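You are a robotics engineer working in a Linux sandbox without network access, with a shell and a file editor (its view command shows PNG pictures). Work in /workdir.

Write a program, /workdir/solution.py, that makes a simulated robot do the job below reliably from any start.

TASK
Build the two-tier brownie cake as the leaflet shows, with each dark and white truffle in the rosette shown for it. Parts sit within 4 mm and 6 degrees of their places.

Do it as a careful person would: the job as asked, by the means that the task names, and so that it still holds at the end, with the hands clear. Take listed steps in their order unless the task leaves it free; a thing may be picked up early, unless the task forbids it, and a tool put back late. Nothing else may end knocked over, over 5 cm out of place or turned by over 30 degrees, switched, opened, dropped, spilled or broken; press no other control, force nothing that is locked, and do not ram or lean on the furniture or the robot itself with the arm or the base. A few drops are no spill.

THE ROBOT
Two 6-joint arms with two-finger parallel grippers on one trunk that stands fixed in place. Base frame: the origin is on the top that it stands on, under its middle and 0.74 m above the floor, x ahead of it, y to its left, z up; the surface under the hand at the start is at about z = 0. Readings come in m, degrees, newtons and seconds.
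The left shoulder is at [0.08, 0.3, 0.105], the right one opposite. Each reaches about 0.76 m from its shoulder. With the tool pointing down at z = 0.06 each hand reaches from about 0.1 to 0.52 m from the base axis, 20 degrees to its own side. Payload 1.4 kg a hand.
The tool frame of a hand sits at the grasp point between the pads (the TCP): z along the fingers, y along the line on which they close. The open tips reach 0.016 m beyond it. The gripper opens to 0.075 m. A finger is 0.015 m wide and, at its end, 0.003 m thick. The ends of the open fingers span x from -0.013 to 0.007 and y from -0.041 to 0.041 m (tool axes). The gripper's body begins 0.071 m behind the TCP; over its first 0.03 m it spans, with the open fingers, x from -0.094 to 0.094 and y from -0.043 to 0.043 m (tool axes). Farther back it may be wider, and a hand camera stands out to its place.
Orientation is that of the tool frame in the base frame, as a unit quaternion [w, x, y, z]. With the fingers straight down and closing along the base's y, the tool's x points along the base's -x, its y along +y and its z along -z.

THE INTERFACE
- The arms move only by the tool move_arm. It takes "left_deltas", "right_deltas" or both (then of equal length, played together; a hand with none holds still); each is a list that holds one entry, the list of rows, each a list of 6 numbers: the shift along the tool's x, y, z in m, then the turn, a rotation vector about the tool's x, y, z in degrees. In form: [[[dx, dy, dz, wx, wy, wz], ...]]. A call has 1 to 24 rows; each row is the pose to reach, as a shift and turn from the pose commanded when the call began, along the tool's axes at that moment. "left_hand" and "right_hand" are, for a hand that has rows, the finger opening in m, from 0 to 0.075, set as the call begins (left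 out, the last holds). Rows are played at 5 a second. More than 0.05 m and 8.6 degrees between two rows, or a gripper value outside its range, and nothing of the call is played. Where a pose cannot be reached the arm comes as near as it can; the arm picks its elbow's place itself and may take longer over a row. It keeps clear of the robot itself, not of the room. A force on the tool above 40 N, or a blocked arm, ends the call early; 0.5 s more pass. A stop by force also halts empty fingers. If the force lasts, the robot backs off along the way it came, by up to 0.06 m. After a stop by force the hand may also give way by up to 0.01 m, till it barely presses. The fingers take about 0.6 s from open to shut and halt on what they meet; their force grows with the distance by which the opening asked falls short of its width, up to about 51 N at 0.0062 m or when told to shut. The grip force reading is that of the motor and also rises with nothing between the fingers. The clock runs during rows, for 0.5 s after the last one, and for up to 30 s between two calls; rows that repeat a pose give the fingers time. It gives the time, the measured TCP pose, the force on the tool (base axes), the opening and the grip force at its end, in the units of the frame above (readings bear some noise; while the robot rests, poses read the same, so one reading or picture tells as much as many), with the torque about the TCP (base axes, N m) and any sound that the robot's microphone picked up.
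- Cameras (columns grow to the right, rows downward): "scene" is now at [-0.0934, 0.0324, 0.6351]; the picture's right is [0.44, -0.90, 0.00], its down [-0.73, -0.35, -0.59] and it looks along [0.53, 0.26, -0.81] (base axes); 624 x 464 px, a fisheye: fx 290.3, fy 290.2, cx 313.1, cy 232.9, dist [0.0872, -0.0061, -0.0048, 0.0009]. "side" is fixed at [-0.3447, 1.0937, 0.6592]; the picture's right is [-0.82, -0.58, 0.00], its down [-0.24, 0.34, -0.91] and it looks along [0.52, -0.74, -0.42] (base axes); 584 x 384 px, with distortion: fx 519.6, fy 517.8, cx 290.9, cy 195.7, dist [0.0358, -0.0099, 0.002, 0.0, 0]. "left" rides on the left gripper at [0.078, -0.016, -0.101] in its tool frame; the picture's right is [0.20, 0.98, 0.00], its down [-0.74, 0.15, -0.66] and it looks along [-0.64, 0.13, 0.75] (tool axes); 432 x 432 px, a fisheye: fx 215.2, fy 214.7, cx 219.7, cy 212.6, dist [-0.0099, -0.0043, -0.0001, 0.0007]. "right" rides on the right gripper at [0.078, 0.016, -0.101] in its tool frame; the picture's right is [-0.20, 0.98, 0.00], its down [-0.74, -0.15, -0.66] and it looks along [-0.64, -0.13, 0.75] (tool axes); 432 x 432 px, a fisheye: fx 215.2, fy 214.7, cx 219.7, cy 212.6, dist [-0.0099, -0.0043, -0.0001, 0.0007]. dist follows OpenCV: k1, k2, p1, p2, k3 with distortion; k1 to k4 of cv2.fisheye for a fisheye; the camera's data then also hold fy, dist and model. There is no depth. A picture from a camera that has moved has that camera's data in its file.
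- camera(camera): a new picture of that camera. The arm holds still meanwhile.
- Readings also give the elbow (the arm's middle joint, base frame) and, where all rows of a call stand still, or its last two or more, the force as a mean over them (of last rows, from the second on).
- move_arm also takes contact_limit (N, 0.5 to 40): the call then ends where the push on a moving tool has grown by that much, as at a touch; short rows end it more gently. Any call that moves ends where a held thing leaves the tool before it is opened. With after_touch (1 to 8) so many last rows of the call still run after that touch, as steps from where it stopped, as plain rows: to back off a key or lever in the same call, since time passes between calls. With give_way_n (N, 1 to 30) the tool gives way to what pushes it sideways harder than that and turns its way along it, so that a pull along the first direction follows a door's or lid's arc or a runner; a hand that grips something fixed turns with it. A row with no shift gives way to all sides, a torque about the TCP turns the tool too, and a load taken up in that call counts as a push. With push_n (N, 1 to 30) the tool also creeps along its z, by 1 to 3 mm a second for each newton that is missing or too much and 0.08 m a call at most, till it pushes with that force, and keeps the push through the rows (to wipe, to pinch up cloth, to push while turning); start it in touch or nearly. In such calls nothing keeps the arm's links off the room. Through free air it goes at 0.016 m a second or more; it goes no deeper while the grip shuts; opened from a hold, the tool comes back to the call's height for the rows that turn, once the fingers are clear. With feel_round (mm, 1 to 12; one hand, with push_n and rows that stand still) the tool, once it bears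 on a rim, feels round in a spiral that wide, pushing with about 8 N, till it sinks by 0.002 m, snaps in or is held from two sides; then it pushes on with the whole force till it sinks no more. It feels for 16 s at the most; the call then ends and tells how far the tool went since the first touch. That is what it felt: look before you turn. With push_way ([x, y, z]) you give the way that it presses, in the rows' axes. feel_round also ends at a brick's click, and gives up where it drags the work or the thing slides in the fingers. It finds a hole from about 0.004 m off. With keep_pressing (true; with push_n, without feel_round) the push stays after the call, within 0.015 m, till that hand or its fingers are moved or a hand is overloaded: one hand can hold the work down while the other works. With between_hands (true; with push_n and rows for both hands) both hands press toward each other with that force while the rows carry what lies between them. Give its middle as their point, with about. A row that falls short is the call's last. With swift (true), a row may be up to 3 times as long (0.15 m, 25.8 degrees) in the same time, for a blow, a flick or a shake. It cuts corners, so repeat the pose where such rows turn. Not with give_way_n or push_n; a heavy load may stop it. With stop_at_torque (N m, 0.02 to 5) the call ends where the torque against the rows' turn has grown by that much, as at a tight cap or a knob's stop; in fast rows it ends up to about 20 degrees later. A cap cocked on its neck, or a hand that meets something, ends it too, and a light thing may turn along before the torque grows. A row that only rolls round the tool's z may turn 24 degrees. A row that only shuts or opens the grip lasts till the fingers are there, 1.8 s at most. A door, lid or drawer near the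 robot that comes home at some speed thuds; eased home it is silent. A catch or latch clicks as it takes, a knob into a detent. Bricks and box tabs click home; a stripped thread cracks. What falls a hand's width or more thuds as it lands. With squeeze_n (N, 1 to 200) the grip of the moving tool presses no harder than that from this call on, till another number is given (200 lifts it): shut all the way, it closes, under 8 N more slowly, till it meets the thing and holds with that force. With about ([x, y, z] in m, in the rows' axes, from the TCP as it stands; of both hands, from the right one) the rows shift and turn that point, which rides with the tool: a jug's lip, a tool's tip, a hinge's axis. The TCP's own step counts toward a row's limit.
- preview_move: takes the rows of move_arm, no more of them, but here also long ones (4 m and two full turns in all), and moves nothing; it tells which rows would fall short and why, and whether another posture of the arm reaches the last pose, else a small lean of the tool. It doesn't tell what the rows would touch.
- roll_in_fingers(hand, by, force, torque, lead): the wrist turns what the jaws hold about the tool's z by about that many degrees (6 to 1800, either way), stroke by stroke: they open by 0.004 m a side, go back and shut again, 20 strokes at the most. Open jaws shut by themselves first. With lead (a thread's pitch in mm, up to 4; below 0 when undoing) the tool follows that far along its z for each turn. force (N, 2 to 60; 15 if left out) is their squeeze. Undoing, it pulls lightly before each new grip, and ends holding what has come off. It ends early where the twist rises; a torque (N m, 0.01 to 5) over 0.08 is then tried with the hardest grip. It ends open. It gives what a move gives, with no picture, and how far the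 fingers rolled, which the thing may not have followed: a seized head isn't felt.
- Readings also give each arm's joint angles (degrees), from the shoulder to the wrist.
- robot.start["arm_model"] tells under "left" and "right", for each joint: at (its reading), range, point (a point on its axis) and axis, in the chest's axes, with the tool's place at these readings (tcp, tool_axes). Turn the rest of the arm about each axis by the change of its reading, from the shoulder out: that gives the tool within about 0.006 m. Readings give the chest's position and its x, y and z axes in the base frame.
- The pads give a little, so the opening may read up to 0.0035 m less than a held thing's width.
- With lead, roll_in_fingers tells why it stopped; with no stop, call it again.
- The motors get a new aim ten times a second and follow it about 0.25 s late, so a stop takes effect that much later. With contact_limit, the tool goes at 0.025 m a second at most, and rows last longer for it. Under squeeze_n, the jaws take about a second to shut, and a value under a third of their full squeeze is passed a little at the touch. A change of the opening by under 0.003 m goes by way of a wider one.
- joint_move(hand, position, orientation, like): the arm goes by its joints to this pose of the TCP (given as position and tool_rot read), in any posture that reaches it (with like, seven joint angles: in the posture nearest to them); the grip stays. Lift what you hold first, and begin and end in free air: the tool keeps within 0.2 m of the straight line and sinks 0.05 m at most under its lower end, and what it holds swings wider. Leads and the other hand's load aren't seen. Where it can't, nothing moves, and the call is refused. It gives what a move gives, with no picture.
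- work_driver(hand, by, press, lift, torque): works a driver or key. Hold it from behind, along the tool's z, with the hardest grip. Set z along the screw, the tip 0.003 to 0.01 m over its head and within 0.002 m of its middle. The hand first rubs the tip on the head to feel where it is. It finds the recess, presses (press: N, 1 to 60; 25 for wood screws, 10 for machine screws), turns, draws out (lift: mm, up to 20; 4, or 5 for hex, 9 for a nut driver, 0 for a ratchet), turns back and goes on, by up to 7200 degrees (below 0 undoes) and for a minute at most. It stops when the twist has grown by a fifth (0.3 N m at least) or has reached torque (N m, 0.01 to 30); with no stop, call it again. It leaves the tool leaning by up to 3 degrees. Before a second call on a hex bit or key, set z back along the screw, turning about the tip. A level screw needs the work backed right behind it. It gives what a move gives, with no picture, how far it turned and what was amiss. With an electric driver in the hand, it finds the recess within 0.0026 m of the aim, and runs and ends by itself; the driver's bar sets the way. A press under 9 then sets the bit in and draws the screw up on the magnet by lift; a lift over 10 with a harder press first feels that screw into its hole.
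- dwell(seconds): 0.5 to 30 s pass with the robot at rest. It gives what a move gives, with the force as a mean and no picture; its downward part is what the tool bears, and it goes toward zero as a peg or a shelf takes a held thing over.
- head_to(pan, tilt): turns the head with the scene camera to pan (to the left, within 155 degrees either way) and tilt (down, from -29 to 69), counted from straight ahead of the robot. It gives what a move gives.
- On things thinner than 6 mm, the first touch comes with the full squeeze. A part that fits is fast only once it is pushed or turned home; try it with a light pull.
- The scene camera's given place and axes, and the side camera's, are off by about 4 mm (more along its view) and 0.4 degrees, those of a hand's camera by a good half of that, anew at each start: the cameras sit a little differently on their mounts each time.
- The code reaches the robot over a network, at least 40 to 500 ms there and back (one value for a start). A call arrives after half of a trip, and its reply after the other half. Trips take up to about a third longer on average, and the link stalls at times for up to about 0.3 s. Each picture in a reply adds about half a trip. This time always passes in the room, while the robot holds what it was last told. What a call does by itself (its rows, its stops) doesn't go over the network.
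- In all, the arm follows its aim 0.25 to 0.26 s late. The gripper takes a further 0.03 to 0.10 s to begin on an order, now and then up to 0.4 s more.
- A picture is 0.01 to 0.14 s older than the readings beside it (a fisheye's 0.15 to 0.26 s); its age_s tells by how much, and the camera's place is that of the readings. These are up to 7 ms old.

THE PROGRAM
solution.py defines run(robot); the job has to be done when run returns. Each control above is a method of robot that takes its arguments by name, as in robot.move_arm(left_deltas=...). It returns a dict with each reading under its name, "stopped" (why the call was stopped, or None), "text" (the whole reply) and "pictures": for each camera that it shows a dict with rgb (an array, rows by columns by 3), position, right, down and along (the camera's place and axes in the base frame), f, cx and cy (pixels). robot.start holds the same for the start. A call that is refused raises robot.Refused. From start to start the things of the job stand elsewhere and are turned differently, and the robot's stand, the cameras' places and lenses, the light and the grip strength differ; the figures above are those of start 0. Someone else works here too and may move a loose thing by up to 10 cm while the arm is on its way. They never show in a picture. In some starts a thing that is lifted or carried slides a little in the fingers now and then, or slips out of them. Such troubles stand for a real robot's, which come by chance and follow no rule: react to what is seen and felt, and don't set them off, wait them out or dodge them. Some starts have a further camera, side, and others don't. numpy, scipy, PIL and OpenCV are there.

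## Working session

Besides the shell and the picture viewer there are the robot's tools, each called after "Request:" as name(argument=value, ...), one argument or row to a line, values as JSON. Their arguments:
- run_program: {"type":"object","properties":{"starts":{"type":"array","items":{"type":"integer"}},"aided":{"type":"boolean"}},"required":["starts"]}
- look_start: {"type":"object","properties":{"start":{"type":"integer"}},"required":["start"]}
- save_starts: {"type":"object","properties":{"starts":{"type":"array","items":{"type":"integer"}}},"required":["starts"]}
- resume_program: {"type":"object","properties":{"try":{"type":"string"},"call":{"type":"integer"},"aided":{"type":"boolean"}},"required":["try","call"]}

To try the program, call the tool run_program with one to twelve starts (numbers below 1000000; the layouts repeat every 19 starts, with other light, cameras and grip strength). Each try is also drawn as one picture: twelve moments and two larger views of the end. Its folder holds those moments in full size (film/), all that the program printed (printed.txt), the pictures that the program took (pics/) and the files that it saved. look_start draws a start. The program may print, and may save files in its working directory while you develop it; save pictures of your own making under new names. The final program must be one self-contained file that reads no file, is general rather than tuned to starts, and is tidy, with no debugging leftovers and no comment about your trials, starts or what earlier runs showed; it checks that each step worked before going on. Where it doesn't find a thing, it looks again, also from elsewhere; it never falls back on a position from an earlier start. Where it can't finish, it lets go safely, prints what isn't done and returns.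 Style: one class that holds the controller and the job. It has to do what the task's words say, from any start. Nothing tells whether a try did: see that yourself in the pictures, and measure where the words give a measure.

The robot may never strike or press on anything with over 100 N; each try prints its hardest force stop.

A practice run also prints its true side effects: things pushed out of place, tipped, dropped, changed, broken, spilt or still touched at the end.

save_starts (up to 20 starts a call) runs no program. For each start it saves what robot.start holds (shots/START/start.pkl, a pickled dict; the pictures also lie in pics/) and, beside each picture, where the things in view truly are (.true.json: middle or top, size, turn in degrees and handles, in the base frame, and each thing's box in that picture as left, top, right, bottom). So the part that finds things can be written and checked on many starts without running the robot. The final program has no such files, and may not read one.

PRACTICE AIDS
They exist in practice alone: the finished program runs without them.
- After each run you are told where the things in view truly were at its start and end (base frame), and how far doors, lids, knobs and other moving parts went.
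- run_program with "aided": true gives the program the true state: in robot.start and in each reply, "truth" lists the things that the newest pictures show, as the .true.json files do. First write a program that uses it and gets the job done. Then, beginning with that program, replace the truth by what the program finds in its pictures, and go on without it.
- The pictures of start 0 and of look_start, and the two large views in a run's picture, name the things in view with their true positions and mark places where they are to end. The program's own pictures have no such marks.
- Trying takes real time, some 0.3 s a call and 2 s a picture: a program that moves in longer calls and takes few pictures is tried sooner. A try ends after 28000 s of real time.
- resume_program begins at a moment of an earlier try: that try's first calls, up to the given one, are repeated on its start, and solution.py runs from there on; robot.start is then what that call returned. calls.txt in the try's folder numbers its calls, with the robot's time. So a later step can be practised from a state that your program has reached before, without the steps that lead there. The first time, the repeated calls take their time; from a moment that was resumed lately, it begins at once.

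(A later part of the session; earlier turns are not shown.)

```bash
cd /workdir; ls; wc -l src/*.py; cat sd; cat mk.sh; cat dev_base.py
```

```text
F.pkl
O.pkl
an1.py
an2.py
an3.py
an4.py
base.py
cam.py
dev_base.py
dev_fix.py
dev_truth.py
dv.py
dv2.py
e1.py
e2.py
e3.py
ed.py
f1.py
f2.py
f3.py
fake.py
kin.py
kin_body.py
mk.sh
o1.txt
o2.txt
pics
runs
sd
shots
solution.py
src
src_v1
start0
t1.py
t10.py
t11.py
t12.py
t13.py
t14.py
t15.py
t16.py
t17.py
t18.py
t19.py
t2.py
t20.py
t21.py
t22.py
t23.py
t24.py
t3.py
t4.py
t5.py
t6.py
t7.py
t8.py
t9.py
tl.py
v
vis0.py
vm.py
x1.py
x2.py
x3.py
  279 src/a_geom.py
  111 src/b_kinds.py
  268 src/c_vision.py
   33 src/d_grip.py
  252 src/e_motion.py
  158 src/f_look.py
  183 src/g_handle.py
  190 src/h_place.py
 1474 total
#!/bin/bash
# sd run start maxlevel [from to]
f=$(ls -d /workdir/runs/$(printf %03d $1)_start$2)/said.txt
awk -v L=${3:-1} -v A=${4:-0} -v B=${5:-99999} '{ if (match($0,/^[0-9]\[[0-9]+/)) {l=substr($0,1,1); n=substr($0,3,RLENGTH-2)+0; s=substr($0,2)} else s=$0; if (l<=L && n>=A && n<=B) print s}' $f | sed -E 's/ +/ /g; s/\[ /[/g; s/ \]/]/g; s/\. / /g; s/\.\]/]/g; s/ [0-9]+s\]/]/' | cut -c1-${W:-170}
#!/bin/bash
cd /workdir; cat src/[a-z]_*.py "$@" > solution.py; python -c "import ast;ast.parse(open('/workdir/solution.py').read())"


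# ================================================================== DEV
import pickle, time, traceback
np.set_printoptions(linewidth=200, suppress=True, precision=1)
NAMES = {'glazed brownie cake': CAKE, 'cake pillar': PILLAR, 'tier plate': PLATE, 'brownie layer': BROWNIE, 'coffee sponge layer': COFFEE,
         'iced top layer': ICED, 'pink candle': CANDLE, 'chocolate plaque': PLAQUE, 'dark truffle': DARK, 'white truffle': WHITE}
LOG = []; SAID = []
_match = match
def match(view, sort, guess, doubt, bodies, moves=None, pivot=None, margin=1.5 * MM):
    r = _match(view, sort, guess, doubt, bodies, moves, pivot, margin)
    LOG.append(('match', dict(views=[(view.id, view.T.copy(), view.bodies)], kind=sort.name, guess=guess, doubt=doubt, bodies=[(b.planes.astype('f4'), b.middle, b.radius) for b in bodies if np.linalg.norm(b.middle - guess[:3, 3]) < .15 + b.radius],
                              reach=moves is not None, pivot=pivot, margin=margin, T=r.T.copy(), score=r.score, share=r.share)))
    return r
class Dev(CakeBuilder):
    calls = 0; clock = 0; truth = []
    def call(self, control, **k):
        self.calls += 1; r = super().call(control, **k); self.clock = r.get('time_s', self.clock)
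        if 'truth' in r: self.truth = r['truth']
        if r.get('stopped') or 'thud' in r['text'] or 'click' in r['text']: self.say('NOTE', r.get('stopped'), [l for l in r['text'].split('\n') if 'thud' in l or 'click' in l])
        LOG.append(('call', dict(n=self.calls, control=control, args=k, reply={a: b for a, b in r.items() if a not in ('pictures', 'text')},
                                 arms=[dict(q=a.q.copy(), aim=a.aim.copy(), tool=self.tool(a), errors=a.errors.copy(), grip=a.grip, held=a.held and a.held.kind.name) for a in self.arms])))
        return r
    def look(self, arm=None, **k):
        v = super().look(arm, **k); v.id = self.calls
        LOG.append(('view', dict(id=v.id, rgb=v.rgb, blind=np.packbits(v.blind), T=v.T.copy(), focus=v.focus, centre=v.centre, bend=v.bend, arm=arm and arm.name, source=v.source,
                                 tool=getattr(v, 'tool', None), width=arm and arm.width, truth=self.truth, mount=arm and arm.mount, grey=self.greys[arm.name if arm else 'scene'],
                                 things=[(t.kind.name, t.T, None if t.base is None else t.base.kind.name, getattr(t, 'local', None), t.site is not None) for t in self.things])))
        return v
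    def say(self, *a, level=1):
        SAID.append('%d[%d %.0fs] ' % (level, self.calls, self.clock) + ' '.join(map(str, a)))
    def tell(self, what, thing, T):
        f = getattr(self, 'last', None)
        if f: self.say(what, thing.kind.name, None if T is None or thing.T is None else gap(T, thing.T) * ([1e3] * 3 + [57] * 3), 's%.2f h%.2f chi %.0f%s' % (f.score, f.share, getattr(f, 'surprise', -1), ' MOVED' * getattr(f, 'moved', 0)), level=2 if T is not None else 1)
    def versus(self, sort, T):
        c = T[:3, 3] + T[:3, 2] * sort.height / 2; C = [t for t in self.truth if NAMES.get(t['name']) is sort]
        if not C: return ''
        t = min(C, key=lambda t: np.linalg.norm(c - t['centre'])); return 'TRUE %s tilt %s yaw %s' % (((t['centre'] - c) * 1e3).round(0), t['tilt'], t['yaw'])
def run(robot):
    b = Dev(robot); t = time.process_time()
    try: b.build()
    except Exception: b.say('CRASH', traceback.format_exc()[-1200:])
    b.say('cpu', round(time.process_time() - t)); pickle.dump(LOG, open('log.pkl', 'wb')); open('said.txt', 'w').write('\n'.join(SAID) + '\n')
    print(SAID[-1], 'troubles', sum('TROUBLE' in s for s in SAID), 'crash' * any('CRASH' in s for s in SAID))
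```

```bash
cd /workdir; cat src/a_geom.py src/b_kinds.py
```

```text
"""Builds the two-tier brownie cake with two soft arms, from pictures alone.

Lengths are in metres, joint angles, yaws and pitches in degrees, rotation vectors in radians.
A pose is a 4 x 4 matrix in the base frame; most helpers also take stacks of them.
"""
from itertools import product
from types import SimpleNamespace as Record

import cv2
import numpy as np
from scipy.spatial import ConvexHull
from scipy.spatial.distance import cdist
from scipy.spatial.transform import Rotation

MM = 1e-3
DEG = np.pi / 180
UP = np.array([0.0, 0.0, 1.0])


# ------------------------------------------------------------------ poses

def unit(v):
    return v / np.maximum(np.linalg.norm(v, axis=-1, keepdims=True), 1e-12)


def pose(place=(0, 0, 0), turn=(0, 0, 0)):
    """The pose with this origin and this rotation vector."""
    place, turn = np.broadcast_arrays(np.asarray(place, float), np.asarray(turn, float))
    T = np.zeros(place.shape[:-1] + (4, 4))
    T[..., :3, :3] = Rotation.from_rotvec(turn.reshape(-1, 3).copy()).as_matrix().reshape(T[..., :3, :3].shape)
    T[..., :3, 3] = place
    T[..., 3, 3] = 1
    return T


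def upright(place, yaw=0.0):
    return pose(place, np.multiply.outer(yaw, UP) * DEG)


def pointing(place, yaw, pitch):
    """A tool that closes level, tipped by pitch from straight down toward the heading yaw."""
    return upright(place, yaw) @ pose(turn=np.multiply.outer(180 - np.asarray(pitch), [0, DEG, 0]))


def lifted(T, height):
    return pose(np.multiply.outer(height, UP)) @ T


def inverse(T):
    return np.linalg.inv(T)


def carry(T, points):
    return points @ np.swapaxes(T[..., :3, :3], -1, -2) + T[..., None, :3, 3]


def gap(A, B):
    """The shift and the rotation vector that lead from pose B to pose A, in the outer axes."""
    R = A[..., :3, :3] @ np.swapaxes(B[..., :3, :3], -1, -2)
    turn = Rotation.from_matrix(R.reshape(-1, 3, 3)).as_rotvec().reshape(R.shape[:-1])
    return np.concatenate([A[..., :3, 3] - B[..., :3, 3], turn], -1)


def heading(v):
    return np.arctan2(v[..., 1], v[..., 0]) / DEG


def wrapped(angle):
    return (angle + 180) % 360 - 180


def tilt(T):
    return np.arccos(np.clip(T[2, 2], -1, 1)) / DEG


def spread(shift_mm, turn_deg):
    """Standard deviations of a pose."""
    return np.r_[np.broadcast_to(shift_mm, 3) * MM, np.broadcast_to(turn_deg, 3) * DEG]


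def around(count, first=0.0):
    """Level unit vectors, evenly round a circle."""
    angle = (first + np.arange(count) * 360 / count) * DEG
    return np.c_[np.cos(angle), np.sin(angle), np.zeros(count)]


# ------------------------------------------------------------------ shapes (given in mm)

def lathe(*profile, sides=48):
    """Level circles of points, each given by radius and height."""
    return np.vstack([around(sides) * r + UP * z for r, z in profile]) * MM


def block(xs, ys, zs):
    """All points with these coordinates."""
    return np.array(list(product(xs, ys, zs)), float) * MM


def slab(xs, ys, zs, corner=5):
    """A block with rounded upright edges."""
    ways = around(16, 11.25)
    inner = np.c_[np.where(ways[:, 0] < 0, xs[0] + corner, xs[1] - corner), np.where(ways[:, 1] < 0, ys[0] + corner, ys[1] - corner)]
    return np.vstack([np.c_[inner + ways[:, :2] * corner * 1.02, np.full(16, z)] for z in zs]) * MM


def solid(corners):
    """A convex body: its bounding planes and a ball round it."""
    planes = np.unique(ConvexHull(corners).equations.round(6), axis=0)
    middle = (corners.min(0) + corners.max(0)) / 2
    return Record(planes=planes, middle=middle, radius=np.linalg.norm(corners - middle, axis=1).max())


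def post(radius, foot, top):
    return solid(lathe((radius * 1.01, foot), (radius * 1.01, top), sides=16))


def placed(body, T):
    return Record(planes=body.planes @ inverse(T), middle=T[:3, :3] @ body.middle + T[:3, 3], radius=body.radius)


def beads(radius, *corners):
    """Balls (x, y, z, radius) in a row along a chain of points."""
    rows = [np.linspace(a, b, int(np.ceil(np.linalg.norm(np.subtract(b, a)) / max(radius, 7))) + 1)
            for a, b in zip(corners, corners[1:] or corners)]
    points = np.unique(np.vstack(rows).round(3), axis=0)
    return np.c_[points, np.full(len(points), radius)] * MM


def hoop(radius, z, thickness):
    """Balls along the inside of a round edge."""
    count = int(2 * np.pi * radius / max(1.4 * thickness, 9))
    return np.c_[around(count) * (radius - thickness) + UP * z, np.full(count, thickness)] * MM


def clearance(balls, bodies, most=0.05):
    """For each set of balls, the least room to any of the bodies."""
    room = np.full(balls.shape[:-1], most)
    for body in bodies:
        near = np.linalg.norm(balls[..., :3] - body.middle, axis=-1) - balls[..., 3] < body.radius + most
        close = balls[near]
        distance = (close[:, :3] @ body.planes[:, :3].T + body.planes[:, 3]).max(1) - close[:, 3]
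        room[near] = np.minimum(room[near], distance)
    return room.min(-1)


def hidden(eye, points, bodies, margin):
    """Which points have one of the bodies between them and the eye."""
    behind = np.zeros(len(points), bool)
    for body in bodies:
        outside = body.planes[:, :3] @ eye + body.planes[:, 3] - margin
        rate = (points - eye) @ body.planes[:, :3].T + 1e-12
        crossing = -outside / rate
        enter = np.where(rate < 0, crossing, 0).max(1).clip(0)
        leave = np.where(rate > 0, crossing, 1).min(1).clip(None, 1)
        behind |= enter < leave
    return behind


# ------------------------------------------------------------------ the arms

JOINTS = [0, 1, 3, 4, 5, 6]
FRICTION = np.array([0.35, 0.95, 0.85, 0.6, 0.68, 0.62])        # how far a joint trails its aim
PLAY = np.array([0.19, 0.06, 0.02, 0.05, 0.12, 0.11])        # how far a link trails its motor
FLEX = np.array([0, 0.067, 0.106, 0.515, 0.737, 0])             # degrees per N m
# What is learnt about an arm: joint offsets, shift and tilt of its base, shift and turn of its camera.
ARM_DOUBT = np.r_[0.6, 0.8, 0.5, 3.5, 1.8, 3.5, spread([15, 15, 0.8], [0.6, 0.6, 0.01]), spread(2.2, 0.22)]
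PARKED = np.array([-12.0, -42, 128, 45, 90, 0])
POLE = solid(block((-70, 28), (-40, 40), (0, 700)))             # it carries the head
OPEN = 0.075
# A finger from its tip back: tool z, x of its far side, thickness. Its near side is at x = 7.5.
FINGER = ((16, -8, 3), (-12, -30, 7), (-46, -50, 25), (-71, -65, 25))
FINGER_BODIES = [solid(np.vstack([block((far, 7.5), (0, side * thick), (z,)) for z, far, thick in pair]))
                 for side in (-1, 1) for pair in (FINGER[:2], FINGER[1:])]
FINGER_BALLS = np.vstack([beads(r, (7.5 - r, r, z), (far + r, r, z)) for z, far, r in (
    (14.5, -8, 1.5), (9, -13, 2), (2, -19, 2.5), (-6, -25, 3), (-14, -31, 4), (-23, -37, 6.5),
    (-34, -43, 9.5), (-47, -51, 12.5), (-62, -60, 12.5))])
PALM_BODY = solid(block((-94, 14), (-62, 62), (-190, -58)))
PALM_BALLS = np.vstack([beads(15, (-80, y, -86), (0, y, -86)) for y in (-33, 0, 33)]
                       + [beads(17, (20, y, -92), (78, y, -92)) for y in (-18, 18)]
                       + [beads(20, (75, 0, -112), (-10, 0, -170)), beads(36, (-44, 0, -115), (-44, 0, -190))])
# The arm's balls lie between its joints 1 to 5; point 0 stands for the corner of the elbow's housing.
LINKS = np.vstack([np.linspace(np.eye(6)[a], np.eye(6)[b], count, endpoint=False)
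                   for a, b, count in ((1, 2, 7), (2, 0, 1), (0, 3, 6), (3, 4, 2), (4, 5, 1))])
ELBOW, WRIST, PALM = 7, 14, len(LINKS)      # where these begin among the balls


def make_arm(name, start):
    model, chest = start["arm_model"][name], np.array(start["chest position"])
    axes = unit(np.array(model["axis"], float)[JOINTS])
    points = np.array(model["point"])[JOINTS] + chest
    screws = np.zeros((6, 4, 4))
    screws[:, :3, :3] = np.cross(np.eye(3), axes[:, None])
    screws[:, :3, 3] = np.cross(points, axes)
    home = pose(np.array(model["tcp"]) + chest, Rotation.from_matrix(np.transpose(model["tool_axes"])).as_rotvec())
    return Record(name=name, side=np.sign(points[0, 1]), axes=axes, points=points, screws=screws, home=home,
                  at=np.array(model["at"])[JOINTS], limits=np.array(model["range"])[JOINTS],
                  errors=np.zeros(len(ARM_DOUBT)), friction=FRICTION.copy(), sag=np.zeros(6), way=np.zeros(6),
                  q=np.array(start[f"{name}_joint angles"])[JOINTS], aim=None, synced=False, mount=None,
                  calibrated=False, held=None, grip=None, taken=None, opening=OPEN)


def linkage(arm, q):
    """The tool's pose as the motors would read it, with each joint's axis and a point on it."""
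    T, axes, points = np.eye(4), [], []
    for j, screw in enumerate(arm.screws):
        angle = (q[..., j, None, None] - arm.at[j]) * DEG
        T = T @ (np.eye(4) + np.sin(angle) * screw + (1 - np.cos(angle)) * (screw @ screw))
        axes.append(T[..., :3, :3] @ arm.axes[j])
        points.append(T[..., :3, :3] @ arm.points[j] + T[..., :3, 3])
    return T @ arm.home, np.stack(axes, -2), np.stack(points, -2)


def read_tool(arm, q):
    return linkage(arm, q)[0]


def levers(arm, q, point=(0, 0, 0)):
    """How far a point of the tool shifts and the tool turns for a degree of each joint."""
    T, axes, points = linkage(arm, q)
    return np.concatenate([np.cross(axes, carry(T, np.array([point])) - points), axes], -1) * DEG


def true_tool(arm, q, errors=None):
    """The tool's pose with the arm's learnt errors and its sag under its own weight."""
    errors = arm.errors if errors is None else errors
    T, axes, points = linkage(arm, q + errors[..., :6])
    weights = ((1.3, 1, (points[..., 1, :] + points[..., 2, :]) / 2),
               (1.0, 2, (points[..., 2, :] + points[..., 3, :]) / 2),
               (0.6, 3, points[..., 4, :]), (0.9, 5, T[..., :3, 3] - 0.11 * T[..., :3, 2]))
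    torque = sum((np.cross(place[..., None, :] - points, -9.81 * mass * UP) * axes).sum(-1) * (np.arange(6) <= last)
                 for mass, last, place in weights)
    base = pose(arm.points[0] + errors[..., 6:9], errors[..., 9:12]) @ pose(-arm.points[0])
    return base @ read_tool(arm, q + errors[..., :6] + FLEX * torque)


def solve(arm, goal, q=None, model=true_tool, rounds=12):
    """Joint angles that bring the tool to the goal, and whether they do so well within the joints' ranges."""
    if q is None:
        q = np.tile([0.0, 10, 90, 50, 90, 0], goal.shape[:-2] + (1,))
        bearing = heading(goal[..., :3, 3] - 0.1 * goal[..., :3, 2] - arm.points[0])
        q[..., 0] = -bearing * arm.side
        q[..., 5] = wrapped(heading(goal[..., :3, 1]) - 90 - bearing).clip(-100, 100) * arm.side
    q = q + np.zeros(goal.shape[:-2] + (6,))
    scale = np.array([1, 1, 1, 0.2, 0.2, 0.2])
    for _ in range(rounds):
        miss = gap(goal, model(arm, q)) * scale
        if np.abs(miss).max() < 1e-5:
            break
        effect = levers(arm, q) / DEG * scale
        normal = effect @ np.swapaxes(effect, -1, -2) + 1e-5 * np.eye(6)
        step = np.linalg.solve(normal, effect @ miss[..., None])[..., 0] / DEG
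        q = q + step / np.maximum(1, np.abs(step).max(-1, keepdims=True) / 30)
    return q, (np.abs(miss).max(-1) < 3e-4) & (leeway(arm, q) > 0)


def leeway(arm, q):
    """Degrees left to the nearest limit; a bent elbow keeps the arm stiff and off its own base."""
    low = np.maximum(arm.limits[:, 0] + 2, [-125, -60, 14, -80, 25, -180])
    high = np.minimum(arm.limits[:, 1] - 2, [125, 100, 146, 180, 155, 180])
    return np.minimum(q - low, high - q).min(-1)


def arm_balls(arm, q, opening, load=None):
    """Balls that fill the arm, its hand and a load (balls in the tool frame) in each posture."""
    T = true_tool(arm, q)
    _, axes, points = linkage(arm, q)
    forearm = unit(points[..., 3, :] - points[..., 2, :])
    points[..., 0, :] = points[..., 2, :] + 0.058 * np.cross(forearm, axes[..., 2, :]) + 0.014 * forearm
    links = np.concatenate([LINKS @ points, np.full(q.shape[:-1] + (len(LINKS), 1), 0.045)], -1)
    finger = FINGER_BALLS + [0, opening / 2, 0, 0]
    hand = np.vstack([PALM_BALLS, finger, finger * [1, -1, 1, 1]] + ([] if load is None else [load]))
    radii = np.broadcast_to(hand[:, 3:], q.shape[:-1] + (len(hand), 1))
    return np.concatenate([links, np.concatenate([carry(T, hand[:, :3]), radii], -1)], -2)


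def hand_bodies(T, opening):
    shifts = [pose([0, side * opening / 2, 0]) for side in (-1, -1, 1, 1)]
    return [placed(body, T @ shift) for body, shift in zip(FINGER_BODIES, shifts)] + [placed(PALM_BODY, T)]


# ------------------------------------------------------------------ the things
# A thing's frame is at the middle of its foot. The cake's -y side has the plaque's slot.

# Colours as ranges of brightness, redness and yellowness, all measured against the grey table.
GREY = (0.3, 2.0), (-0.025, 0.005), (-0.025, 0.01)
TAN = (0.35, 1.3), (0.16, 0.5), (0.17, 0.5)
GLAZE = (0.1, 0.5), (0.11, 0.28), (-0.02, 0.1)
BROWN = (0.15, 0.5), (0.17, 0.35), (0.04, 0.16)
BITTER = (0.05, 0.5), (0.05, 0.15), (-0.02, 0.06)
MILK = (0.25, 0.8), (0.28, 0.45), (0.12, 0.27)
CREAM = (0.65, 1.9), (0.02, 0.08), (0.07, 0.15)
ICING = (0.7, 1.8), (0.05, 0.16), (0.1, 0.22)
PLASTIC = (1.5, 2.4), (-0.015, 0.02), (-0.005, 0.03)
PRINT = (0.7, 2.2), (0.025, 0.07), (0.035, 0.08)
PINK = (0.3, 1.3), (0.3, 1.0), (-0.45, -0.08)

CAKE_TOP = 52 * MM
ROSETTES = around(6) * 75.8 * MM
HOLES = around(3, 90) * 32.9 * MM
SLOT = np.array([0, -86.4 * MM, 0])


def kind(name, outlines, bodies, height, patches=(), ring=None, yaws=(0,), balls=None, width=0.0, tips=0.0, squeeze=10):
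    """What a kind of thing looks like and how it is held.

    outlines are convex sets of points, each with the sign of the step in brightness out across its rim (0: any).
    patches are points on the thing with their colour; the points of the ring lack the first patch's colour.
    width is the part between the fingers, tips how high over the foot they end, squeeze their force.
    """
    return Record(name=name, outlines=outlines, bodies=bodies, height=height * MM, patches=patches, ring=ring,
                  yaws=np.array(yaws, float), balls=balls, width=width * MM, tips=tips * MM, squeeze=squeeze)


def rod(name, radius, length, bevel, colour, sign, **grip):
    shape = lathe((radius - bevel, 0), (radius, bevel), (radius, length - bevel), (radius - bevel, length))
    return kind(name, [(shape, sign)], [post(radius, 0, length)], length,
                [(block((0,), (0,), np.linspace(0.4, 0.9, 5) * length), colour)],
                balls=beads(radius, (0, 0, radius), (0, 0, length - radius)), width=2 * radius, **grip)


def truffle(name, colour):
    shape = lathe((11.3, 0), (11.9, 8), (11.9, 12), (11.4, 15.6), (10.1, 18.3), (8, 20.3), (5, 21.7), (0, 22.4))
    return kind(name, [(shape, 0)], [post(12, 0, 22)], 22, [(lathe((8.5, 11), sides=8), colour)], lathe((21, 11), sides=8),
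                balls=beads(12, (0, 0, 11)), width=24, tips=10, squeeze=8)


def layer(name, height, hole, colour, icing=None):
    top = (lathe((icing, height + 0.7)), -1) if icing else (lathe((29.7, height)), 0)
    outlines = [(lathe((29.7, 0), (29.7, height)), 0), top, (lathe((hole, height)), 1)]
    return kind(name, outlines, [post(29.7, 0, height)], height, [(lathe((13, height), (23, height), sides=7), colour)],
                lathe((47, height / 2), sides=10), balls=hoop(29.7, height / 2, height / 2), width=59, tips=5)


CAKE = kind("cake", [], [post(118, 0, 4), post(100, 0, 53.5), solid(block((-18, 18), (-95, -78), (50, 61)))]
            + [placed(post(19, 50, 61), pose(place)) for place in ROSETTES], 61,
            [(np.vstack([lathe((48, 52), sides=6), around(6, 30)[[0, 1, 2, 3, 5]] * 0.086 + CAKE_TOP * UP]), GLAZE),
             (np.vstack([lathe((15.6, 59), sides=4) + place for place in ROSETTES]), TAN),
             (block((-10, 0, 10), (-92.5, -80), (60,)), TAN)], lathe((150, 20), sides=10), range(0, 360, 6))
RACK = kind("pillar rack", [(slab((-20.3, 20.3), (-69, 69), zs), 0) for zs in ((0, 23), (23,))],
            [solid(block((-20.3, 20.3), (-69, 69), (0, 23)))], 23, [(block((-13, 13), (-61, -23, 23, 61), (23,)), TAN)],
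            np.vstack([block((-42, 42), (-50, 0, 50), (12,)), block((-10, 10), (-88, 88), (12,))]), range(-90, 90, 10))
HOLDER = kind("candle holder", [(slab((-20.3, 20.3), ys, zs), 0) for ys, zs in (
                  ((-73, 20.3), (0, 3)), ((-20.3, 20.3), (0, 19.5)), ((-20.3, 20.3), (19.5,)))],
              [solid(block((-20.3, 20.3), (-20.3, 20.3), (0, 19.5))), solid(block((-9, 9), (-69, -29), (0, 13)))], 20,
              [(np.vstack([block((-13, 13), (-13, 13), (19,)), block((-13, 13), (-64, -36), (4,))]), TAN),
               (block((0,), (0,), (45, 55, 65)), PINK)],
              np.vstack([block((-42, 42), (-55, 5), (10,)), block((-10, 10), (-92, 40), (10,))]), range(0, 360, 12))
SLOPE = pose(turn=[0, -60 * DEG, 0])
LEAFLET = kind("leaflet", [(carry(SLOPE, block((2, 303), (-210, 210), (0,))), 0)],
               [solid(np.vstack([block((0, 200), (-210, 210), (0,)), block((152,), (-210, 210), (263,))]))], 263,
               [(carry(SLOPE, np.vstack([block((18, 280), (-130, 0, 130), (0,)), block((18, 90, 180, 280), (-194, 194), (0,))])), PRINT)],
               carry(SLOPE, np.vstack([block((-18, 325), (-170, -60, 60, 170), (0,)), block((20, 130, 240), (-230, 230), (0,))])),
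               range(-48, 49, 4))
PILLAR = rod("pillar", 7.5, 95, 1.5, PLASTIC, -1, tips=56, squeeze=15)
CANDLE = rod("candle", 5, 70, 0.3, PINK, 0, tips=38)
DARK = truffle("dark truffle", BITTER)
WHITE = truffle("white truffle", CREAM)
PLAQUE = kind("plaque", [(block((-17, 17), (-2.5, 2.5), (0, 36)), 0)], [solid(block((-17, 17), (-2.5, 2.5), (0, 36)))], 36,
              [(block((-11, 0, 11), (0,), (14, 31)), MILK)], width=5, tips=16,
              balls=np.vstack([beads(2.5, (-14.5, 0, z), (14.5, 0, z)) for z in (2.5, 18, 33.5)]))
PLATE = kind("tier plate", [(lathe((49.3, 10), (49.3, 14)), 0), (lathe((4.7, 14), (4.7, 60), (3.5, 62)), 0)],
             [post(50, 0, 14), post(4.7, 14, 62)], 62, [(lathe((22, 14), (41, 14), sides=8), PLASTIC)], lathe((64, 10), sides=12),
             balls=np.vstack([hoop(50, 7, 7), hoop(30, 7, 7)]), width=9.5, tips=22, squeeze=20)
SOCKETS = kind("sockets", [(lathe((8.3, 3)) + hole, 1) for hole in HOLES], [], 10)
BROWNIE = layer("brownie layer", 20, 6, BROWN)
COFFEE = layer("coffee sponge layer", 20, 6, TAN)
ICED = layer("iced top layer", 23, 6.8, ICING, icing=28.7)

# What stands on the table, large things first, and what stands in the rack and the holder.
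LOOSE = [LEAFLET, CAKE, RACK, HOLDER, PLATE, COFFEE, ICED, BROWNIE] + [WHITE, DARK] * 3
STORED = ([(PILLAR, RACK, pose([0, y * MM, 4 * MM])) for y in (-45, 0, 45)]
          + [(CANDLE, HOLDER, pose(4 * MM * UP)), (PLAQUE, HOLDER, upright([0, -49 * MM, 4 * MM], -90))])
LOST = np.array([0.05, 0.05, 0.5])     # doubt about x, y and yaw of a thing that may have been moved


def site(sort, on, place, entry, yaws=range(0, 360, 15)):
    """Where a part belongs in the frame of the thing it goes on, how far above that it first meets it, its turns there."""
    return Record(kind=sort, on=on, T=pose(place), entry=entry * MM, spins=upright([0, 0, 0], np.array(yaws, float)))


PILLAR_DEPTH = 35.5
# The leaflet's steps in their order. White and dark truffles take turns; the plaque's writing faces outward.
STEPS = ([site(PILLAR, CAKE, hole + (CAKE_TOP - PILLAR_DEPTH * MM) * UP, PILLAR_DEPTH) for hole in HOLES]
         + [site(sort, CAKE, place + CAKE_TOP * UP, 7.5) for sort, place in zip([WHITE, DARK] * 3, ROSETTES)]
         + [site(PLAQUE, CAKE, SLOT + CAKE_TOP * UP, 9, [0]),
            site(PLATE, CAKE, 102 * MM * UP, 9.5, [0, 120, 240]),
            site(BROWNIE, PLATE, 14 * MM * UP, 48),
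            site(COFFEE, PLATE, 34 * MM * UP, 28),
            site(ICED, PLATE, 54 * MM * UP, 8),
            site(CANDLE, ICED, 8 * MM * UP, 15)])
```

```bash
cd /workdir; cat src/c_vision.py src/d_grip.py
```

```text
# ------------------------------------------------------------------ pictures

def camera_pose(picture):
    axes = np.transpose([picture["right"], picture["down"], picture["along"]])
    return pose(picture["position"], Rotation.from_matrix(axes).as_rotvec())


def make_view(picture, T):
    """A picture with its camera's pose and lens, and the pixels that show nothing of use."""
    rgb = np.asarray(picture["rgb"])
    rows, columns = np.indices(rgb.shape[:2])
    rim = (rgb.max(2) < 6) & (np.hypot(columns - picture["cx"], rows - picture["cy"]) > 0.9 * picture["f"])
    blind = cv2.dilate(rim.astype(np.uint8), np.ones((13, 13)))
    blind[:5] = blind[-5:] = blind[:, :5] = blind[:, -5:] = 1
    return Record(rgb=rgb, tone=cv2.GaussianBlur(rgb.astype(np.float32), (0, 0), 0.7), blind=blind, T=T,
                  focus=np.array([picture["f"], picture["fy"]]), centre=np.array([picture["cx"], picture["cy"]]),
                  bend=np.r_[picture["dist"][3::-1], 1], bodies=[])


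def project(view, points):
    seen = (points - view.T[:3, 3]) @ view.T[:3, :3]
    off = np.hypot(seen[..., 0], seen[..., 1]) + 1e-12
    angle = np.arctan2(off, seen[..., 2])
    return view.centre + view.focus * seen[..., :2] * (angle * np.polyval(view.bend, angle ** 2) / off)[..., None]


def sight(view, pixels):
    """The directions in which these pixels look."""
    flat = (pixels - view.centre) / view.focus
    angle = off = np.linalg.norm(flat, axis=-1, keepdims=True) + 1e-12
    for _ in range(8):
        angle = off / np.polyval(view.bend, angle ** 2)
    return np.concatenate([flat * np.sin(angle) / off, np.cos(angle)], -1) @ view.T[:3, :3].T


def sample(image, pixels, outside=0):
    count = pixels.size // 2
    grid = np.resize(pixels.astype(np.float32), (count // 512 + 1, 512, 2))
    how = cv2.INTER_NEAREST if image.dtype == np.uint8 else cv2.INTER_CUBIC if count < 1e5 else cv2.INTER_LINEAR
    values = cv2.remap(image, grid, None, how, borderValue=outside).reshape((-1,) + image.shape[2:])
    return values[:count].reshape(pixels.shape[:-1] + image.shape[2:])


def visible(view, points, bodies, margin=1.5 * MM):
    return (sample(view.blind, project(view, points), 1) == 0) & ~hidden(view.T[:3, 3], points, view.bodies + bodies, margin)


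# ------------------------------------------------------------------ outlines and their match with a picture

SWELL = 0.4     # pixels by which blur may make an outline look larger or smaller


def convex_outline(corners, eye, step):
    """Points along the outline of a convex body as seen from the eye, step radians apart, with outward normals."""
    ahead = unit(corners.mean(0) - eye)
    across = unit(np.cross(ahead, np.eye(3)[np.abs(ahead).argmin()]))
    rays = corners - eye
    flat = rays @ np.c_[across, np.cross(ahead, across)] / (rays @ ahead).clip(1e-3)[:, None]
    order = cv2.convexHull((flat * 1e3).astype(np.float32), returnPoints=False).ravel()
    ring = corners[np.r_[order, order[0]]]
    run = np.r_[0, np.cumsum(np.linalg.norm(np.diff(unit(ring - eye), axis=0), axis=1))]
    count = int(np.clip(run[-1] / step, 12, 140))
    at = (np.arange(count) + 0.5) * run[-1] / count
    points = np.stack([np.interp(at, run, column) for column in ring.T], 1)
    normals = unit(np.cross(np.diff(ring, axis=0)[np.searchsorted(run, at) - 1], points - eye))
    return points, normals * np.sign((normals * (points - corners.mean(0))).sum(1))[:, None]


def piping_outline(line, outward, half_width, half_height, eye):
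    """One side of the outline of a level bead of oval section that runs along the line."""
    normals = unit(np.cross(np.cross(UP, outward), line - eye))
    normals *= np.sign((normals * outward).sum(1))[:, None]
    level, high = (normals * outward).sum(1) * half_width, normals[:, 2] * half_height
    size = np.hypot(level, high)[:, None] + 1e-12
    return line + (outward * (level * half_width)[:, None] + np.outer(high * half_height, UP)) / size, normals


def cake_outline(eye):
    pieces, ways = [], around(24, 7.5)
    for place, side in product(ROSETTES, (1, -1)):
        pieces.append(piping_outline(place + 56.9 * MM * UP + ways * 15.6 * MM, side * ways, 3.8 * MM, 4.4 * MM, eye) + (-1,))
    for place in HOLES:
        pieces.append(piping_outline(place + 53 * MM * UP + around(10) * 7.5 * MM, around(10), 1e-6, 1e-6, eye) + (1,))
    for side in (-1, 1):
        line = SLOT + np.linspace([-12, side * 8.3, 58.3], [12, side * 8.3, 58.3], 6) * MM
        pieces.append(piping_outline(line, np.tile([0.0, side, 0], (6, 1)), 1e-6, 4.5 * MM, eye) + (-1,))
    points, normals = piping_outline(around(96, 2) * 99 * MM + 52 * MM * UP, around(96, 2), MM, MM, eye)
    far = normals[:, 2] > 0.05
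    return pieces + [(points[far], normals[far], 1)]


def outline(view, sort, T, bodies, margin):
    """Where a thing of this kind at T shows its edges: points, pixels, normals in the picture, signs and weights.

    The few points across the end of a long thing get weight enough to count against the many along its sides.
    """
    eye = carry(inverse(T), view.T[None, :3, 3])[0]
    if sort is CAKE:
        pieces = cake_outline(eye)
    else:
        pieces = [convex_outline(corners, eye, 2.2 / view.focus[0]) + (sign,) for corners, sign in sort.outlines]
    points, normals = (np.vstack([piece[k] for piece in pieces]) for k in (0, 1))
    signs = np.concatenate([np.full(len(piece[0]), piece[2]) for piece in pieces])
    showing = ~hidden(eye, points, sort.bodies if sort is HOLDER or sort is PLATE else [], -1.2 * MM)
    points, normals = carry(T, points), normals @ T[:3, :3].T
    pixels = project(view, points)
    along = unit(project(view, points + 1e-4 * np.cross(normals, unit(points - view.T[:3, 3]))) - pixels)
    across = along[:, ::-1] * [-1, 1]
    across *= np.sign(((project(view, points + 1e-4 * normals) - pixels) * across).sum(1))[:, None]
    keep = showing & visible(view, points, bodies, margin)
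    weights = (2 + np.exp(6 * (across[keep] @ across[keep].T - 1)).sum(1)) ** -0.7
    return Record(points=points[keep], pixels=pixels[keep], across=across[keep], signs=signs[keep],
                  weights=weights / max(weights.sum(), 1e-9), share=keep.sum() / showing.sum())


def steepness(change, signs):
    """How strong a change of colour is as an edge of the given sign; tints count more than shades."""
    shade = change.mean(-1)
    tint = ((change - shade[..., None]) ** 2).mean(-1)
    return np.where(signs == 0, np.sqrt(shade ** 2 + 8 * tint), signs * change[..., :2].mean(-1))


def nearest_edges(view, line, reach):
    """For each outline point, how many pixels outward its best edge lies, and how strong that is."""
    steps = np.arange(-reach - 1, reach + 1.01, 0.5)
    probe = line.pixels[:, None] + steps[:, None] * line.across[:, None]
    along = (line.across[:, ::-1] * [-1, 1])[:, None]
    profile = sum(sample(view.tone, probe + k * along) for k in (-1, 0, 1)) / 3
    grain = 2 * np.sqrt(profile.mean((1, 2)).clip(0) + 4)
    slope = steepness(profile[:, 2:] - profile[:, :-2], line.signs[:, None]) / grain[:, None]
    left, middle, right = slope[:, :-2], slope[:, 1:-1], slope[:, 2:]
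    merit = np.sqrt(middle.clip(0)) * (middle >= left) * (middle >= right) * np.exp(-0.5 * (steps[2:-2] / reach) ** 2)
    best = np.arange(len(merit)), merit.argmax(1)
    bend = np.minimum(left[best] - 2 * middle[best] + right[best], -1e-9)
    found = merit[best] > 0
    return (steps[2:-2][best[1]] + 0.25 * (left[best] - right[best]) / bend) * found, middle[best] * found


def rough_match(view, sort, T, bodies, moves, margin):
    """Tries the outline at each of the moves and returns the pose where it lies best; far moves count a little less."""
    line = outline(view, sort, T, bodies, margin)
    if len(line.points) < 6:
        return T
    some = slice(None, None, 1 + len(line.points) // 200)
    probe = project(view, carry(moves, line.points[some]))
    far = np.mean((probe - line.pixels[some]) ** 2, (1, 2))
    soft = cv2.GaussianBlur(np.sqrt(view.tone), (0, 0), 1.6 if len(moves) > 3000 else 0.8)
    slopes = [cv2.Sobel(soft, -1, *way) / 8 * (1 - view.blind[..., None]) for way in ((1, 0), (0, 1))]
    change = sum(sample(slopes[k], probe) * line.across[some, k, None] for k in (0, 1))
    merit = steepness(change, line.signs[some]).clip(-0.25, 0.4) @ line.weights[some]
    return moves[(merit * (1 - 0.25 * far / (far.max() + 1e-9))).argmax()] @ T


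def level_moves(view, T, reach):
    """Shifts over the table, up to reach, about a pixel apart."""
    pixel = np.linalg.norm(T[:3, 3] - view.T[:3, 3]) / view.focus[0]
    ticks = np.linspace(-reach, reach, 2 * int(min(reach / pixel + 1, 16)) + 1)
    return pose(np.array(list(product(ticks, ticks, [0]))))


def camera_swings(view, T):
    """What it looks like when a camera is aimed up to 10 degrees otherwise than it is read."""
    ahead = unit(T[:3, 3] - view.T[:3, 3])
    across = unit(np.cross(ahead, view.T[:3, 1]))
    ticks = np.linspace(-10, 10, 35)
    turns = np.array(list(product(ticks, ticks, np.linspace(-7.5, 7.5, 7)))) @ [across, np.cross(ahead, across), ahead]
    return pose(view.T[:3, 3], turns * DEG) @ pose(-view.T[:3, 3])


def match(view, sort, guess, doubt, bodies, moves=None, pivot=None, margin=1.5 * MM):
    """Fits a thing's pose to its edges in the view, beginning at the best of the moves from the guess.

    doubt holds the standard deviations of the guess in the axes of the pivot, by default at the thing's foot.
    The result has the pose T, what the edges tell about it (info), the share of the outline that was
    in view, and the share of that which found its edge (score).
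    """
    pivot = pose(guess[:3, 3]) if pivot is None else pivot
    nudges = pivot @ pose(*np.split(1e-5 * np.eye(6), 2, axis=1)) @ inverse(pivot)
    prior = np.diag(1 / np.r_[doubt, SWELL] ** 2)
    T = guess if moves is None else rough_match(view, sort, guess, bodies, moves, margin)
    for width in (6, 4, 3, 2.5, 2.5) if sort is CAKE else (3, 3, 2, 2):
        line = outline(view, sort, T, bodies, margin)
        if len(line.points) < 6:
            return Record(T=guess, score=0.0, share=0.0)
        found, strength = nearest_edges(view, line, width)
        strong = ((strength - 0.08) / 0.3).clip(0, 1)
        effect = ((project(view, carry(nudges, line.points)) - line.pixels) * line.across).sum(-1).T / 1e-5
        rows = np.c_[effect, -line.signs if line.signs.all() else line.signs == 0]
        so_far = np.r_[gap(inverse(pivot) @ T @ inverse(guess) @ pivot, np.eye(4)), 0]
        step = np.zeros(7)
        for _ in range(6):
            weight = strong / (1 + ((found - rows @ step) / (width / 4 + 0.1)) ** 2) ** 2 / 0.6 ** 2
            info = rows.T @ (rows * weight[:, None])
            step = np.linalg.solve(info + prior, rows.T @ (weight * found) - prior @ so_far)
        T = pivot @ pose(step[:3], step[3:6]) @ inverse(pivot) @ T
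    return Record(T=T, info=info[:6, :6] - np.outer(info[:6, 6], info[6, :6]) / (info[6, 6] + prior[6, 6]), share=line.share,
                  score=line.weights @ ((np.abs(found - rows @ step) < 0.9) * strong.clip(0, 0.5) * 2))


# ------------------------------------------------------------------ colours, and finding things by them

def table_points(step, xs=(-0.06, 0.7), ys=(-0.75, 0.85)):
    return np.array(list(product(np.arange(*xs, step), np.arange(*ys, step), [0])))


def table_grey(view, bodies):
    """The colour of the table in this view, or None where too little of it shows."""
    points = table_points(0.02, (0.05, 0.56), (-0.5, 0.6))
    colours = sample(view.tone, project(view, points))[visible(view, points, bodies)]
    if len(colours) < 60:
        return None
    order = np.argsort(colours.sum(1))
    return np.median(colours[order[int(0.3 * len(order)):int(0.85 * len(order))]], 0)


def hues(tone, grey):
    colour = tone / grey
    light = colour.mean(-1, keepdims=True)
    return np.concatenate([light, -np.diff(colour) / (light + 0.15)], -1).astype(np.float32)


def likeness(view, colour, points):
    """How much the view has this colour at each of the points, from 0 to 1."""
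    low, high = np.transpose(colour)
    hue = sample(view.hue, project(view, points))
    outside = np.maximum(low - hue, hue - high).clip(0) / (0.012 + np.array([0.12, 0.1, 0.1]) * np.abs(low + high) / 2)
    return np.exp(-0.5 * (outside ** 2).sum(-1))


def colouring(view, sort, T, bodies):
    """How well the parts of the thing that are in view have its colour."""
    points, colour = sort.patches[0]
    points = carry(T, points)
    showing = visible(view, points, bodies)
    return likeness(view, colour, points)[showing].mean() if showing.any() else 0.0


def sighting(view, sort, bodies):
    """The best fit of a thing of this kind that stands on the table and is none of the bodies, or None."""
    size = np.linalg.norm(sort.ring[:, :2], axis=1).max()
    large = sort is LEAFLET or sort is CAKE
    step = 0.012 if sort is LEAFLET else 0.004 if size < 0.03 else 0.006
    places = table_points(step)
    points, colour = sort.patches[0]
    core = places[:, None] + (points[:6] if large else around(4) * size * 0.2 + points[0, 2] * UP)
    places = places[likeness(view, colour, core).mean(1) > 0.4]
    middles = places + points[0, 2] * UP
    behind = middles + unit(middles - view.T[:3, 3]) * (0 if large else 0.02)
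    places = places[visible(view, behind, bodies, 2 * MM)]
    if not len(places):
        return None
    trials = upright(places[:, None], sort.yaws).reshape(-1, 4, 4)
    merit = (np.mean([likeness(view, shade, carry(trials, spots)).mean(1) for spots, shade in sort.patches], 0)
             - 0.7 * likeness(view, colour, carry(trials, sort.ring)).mean(1))
    merit *= likeness(view, GREY, carry(trials, sort.ring)).mean(1) > 0.35
    fits = []
    while merit.max() > (0.72 if size < 0.03 else 0.5) and len(fits) < 8:
        k = merit.argmax()
        doubt = spread([8, 8, 1], [0.3, 0.3, 5]) * (2 if sort is LEAFLET else 1)
        fits.append(match(view, sort, trials[k], doubt, bodies, level_moves(view, trials[k], step)))
        fits[-1].merit = merit[k]
        merit[np.linalg.norm(trials[:, :3, 3] - trials[k, :3, 3], axis=1) < 0.8 * size] = 0
    if DEBUG: print(sort.name, [(fit.T[:2, 3].round(3), round(fit.merit, 2), round(fit.score, 2), round(fit.share, 2)) for fit in fits])  #DEV
    fits = [fit for fit in fits if fit.score > (0.4 if large else 0.5 if sort is WHITE else 0.62) and fit.share > 0.55]
    return max(fits, key=lambda fit: fit.score * fit.merit, default=None)
DEBUG = 0  #DEV


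# ------------------------------------------------------------------ grips

APPROACH = 0.025        # a carried thing comes to rest this far above what it goes into
LETTING_GO = 0.014      # and the fingers open this much wider than it
SEATED = 0.0045         # it is in if it comes to rest no higher than this over its seat
SHADED_TOP = post(12, 78, 110)      # of a held pillar; in the hand's shadow its edge is not to be trusted
AWKWARD = 9.0           # a move that costs more is rather made in two


def easiest(plans):
    return min(filter(None, plans), key=lambda plan: plan.cost, default=None)


def gape(sort):
    return min(sort.width + 0.022, OPEN)


def hover(sort):
    """How far above its grasp the hand is clear of a thing."""
    return max(sort.height - sort.tips + 0.026, 0.045)


def centred(grip, sort):
    """The pose in the tool's frame that a thing takes as the flat fingers close on it."""
    if sort is PLAQUE:
        turn = np.cross(grip[:3, 1], [0, np.sign(grip[1, 1]), 0])
    else:
        turn = np.cross(grip[:3, 2], unit(grip[:3, 2] * [1, 0, 1]))
    grip = pose(turn=turn) @ grip
    grip[1, 3] = 0
    return grip
```

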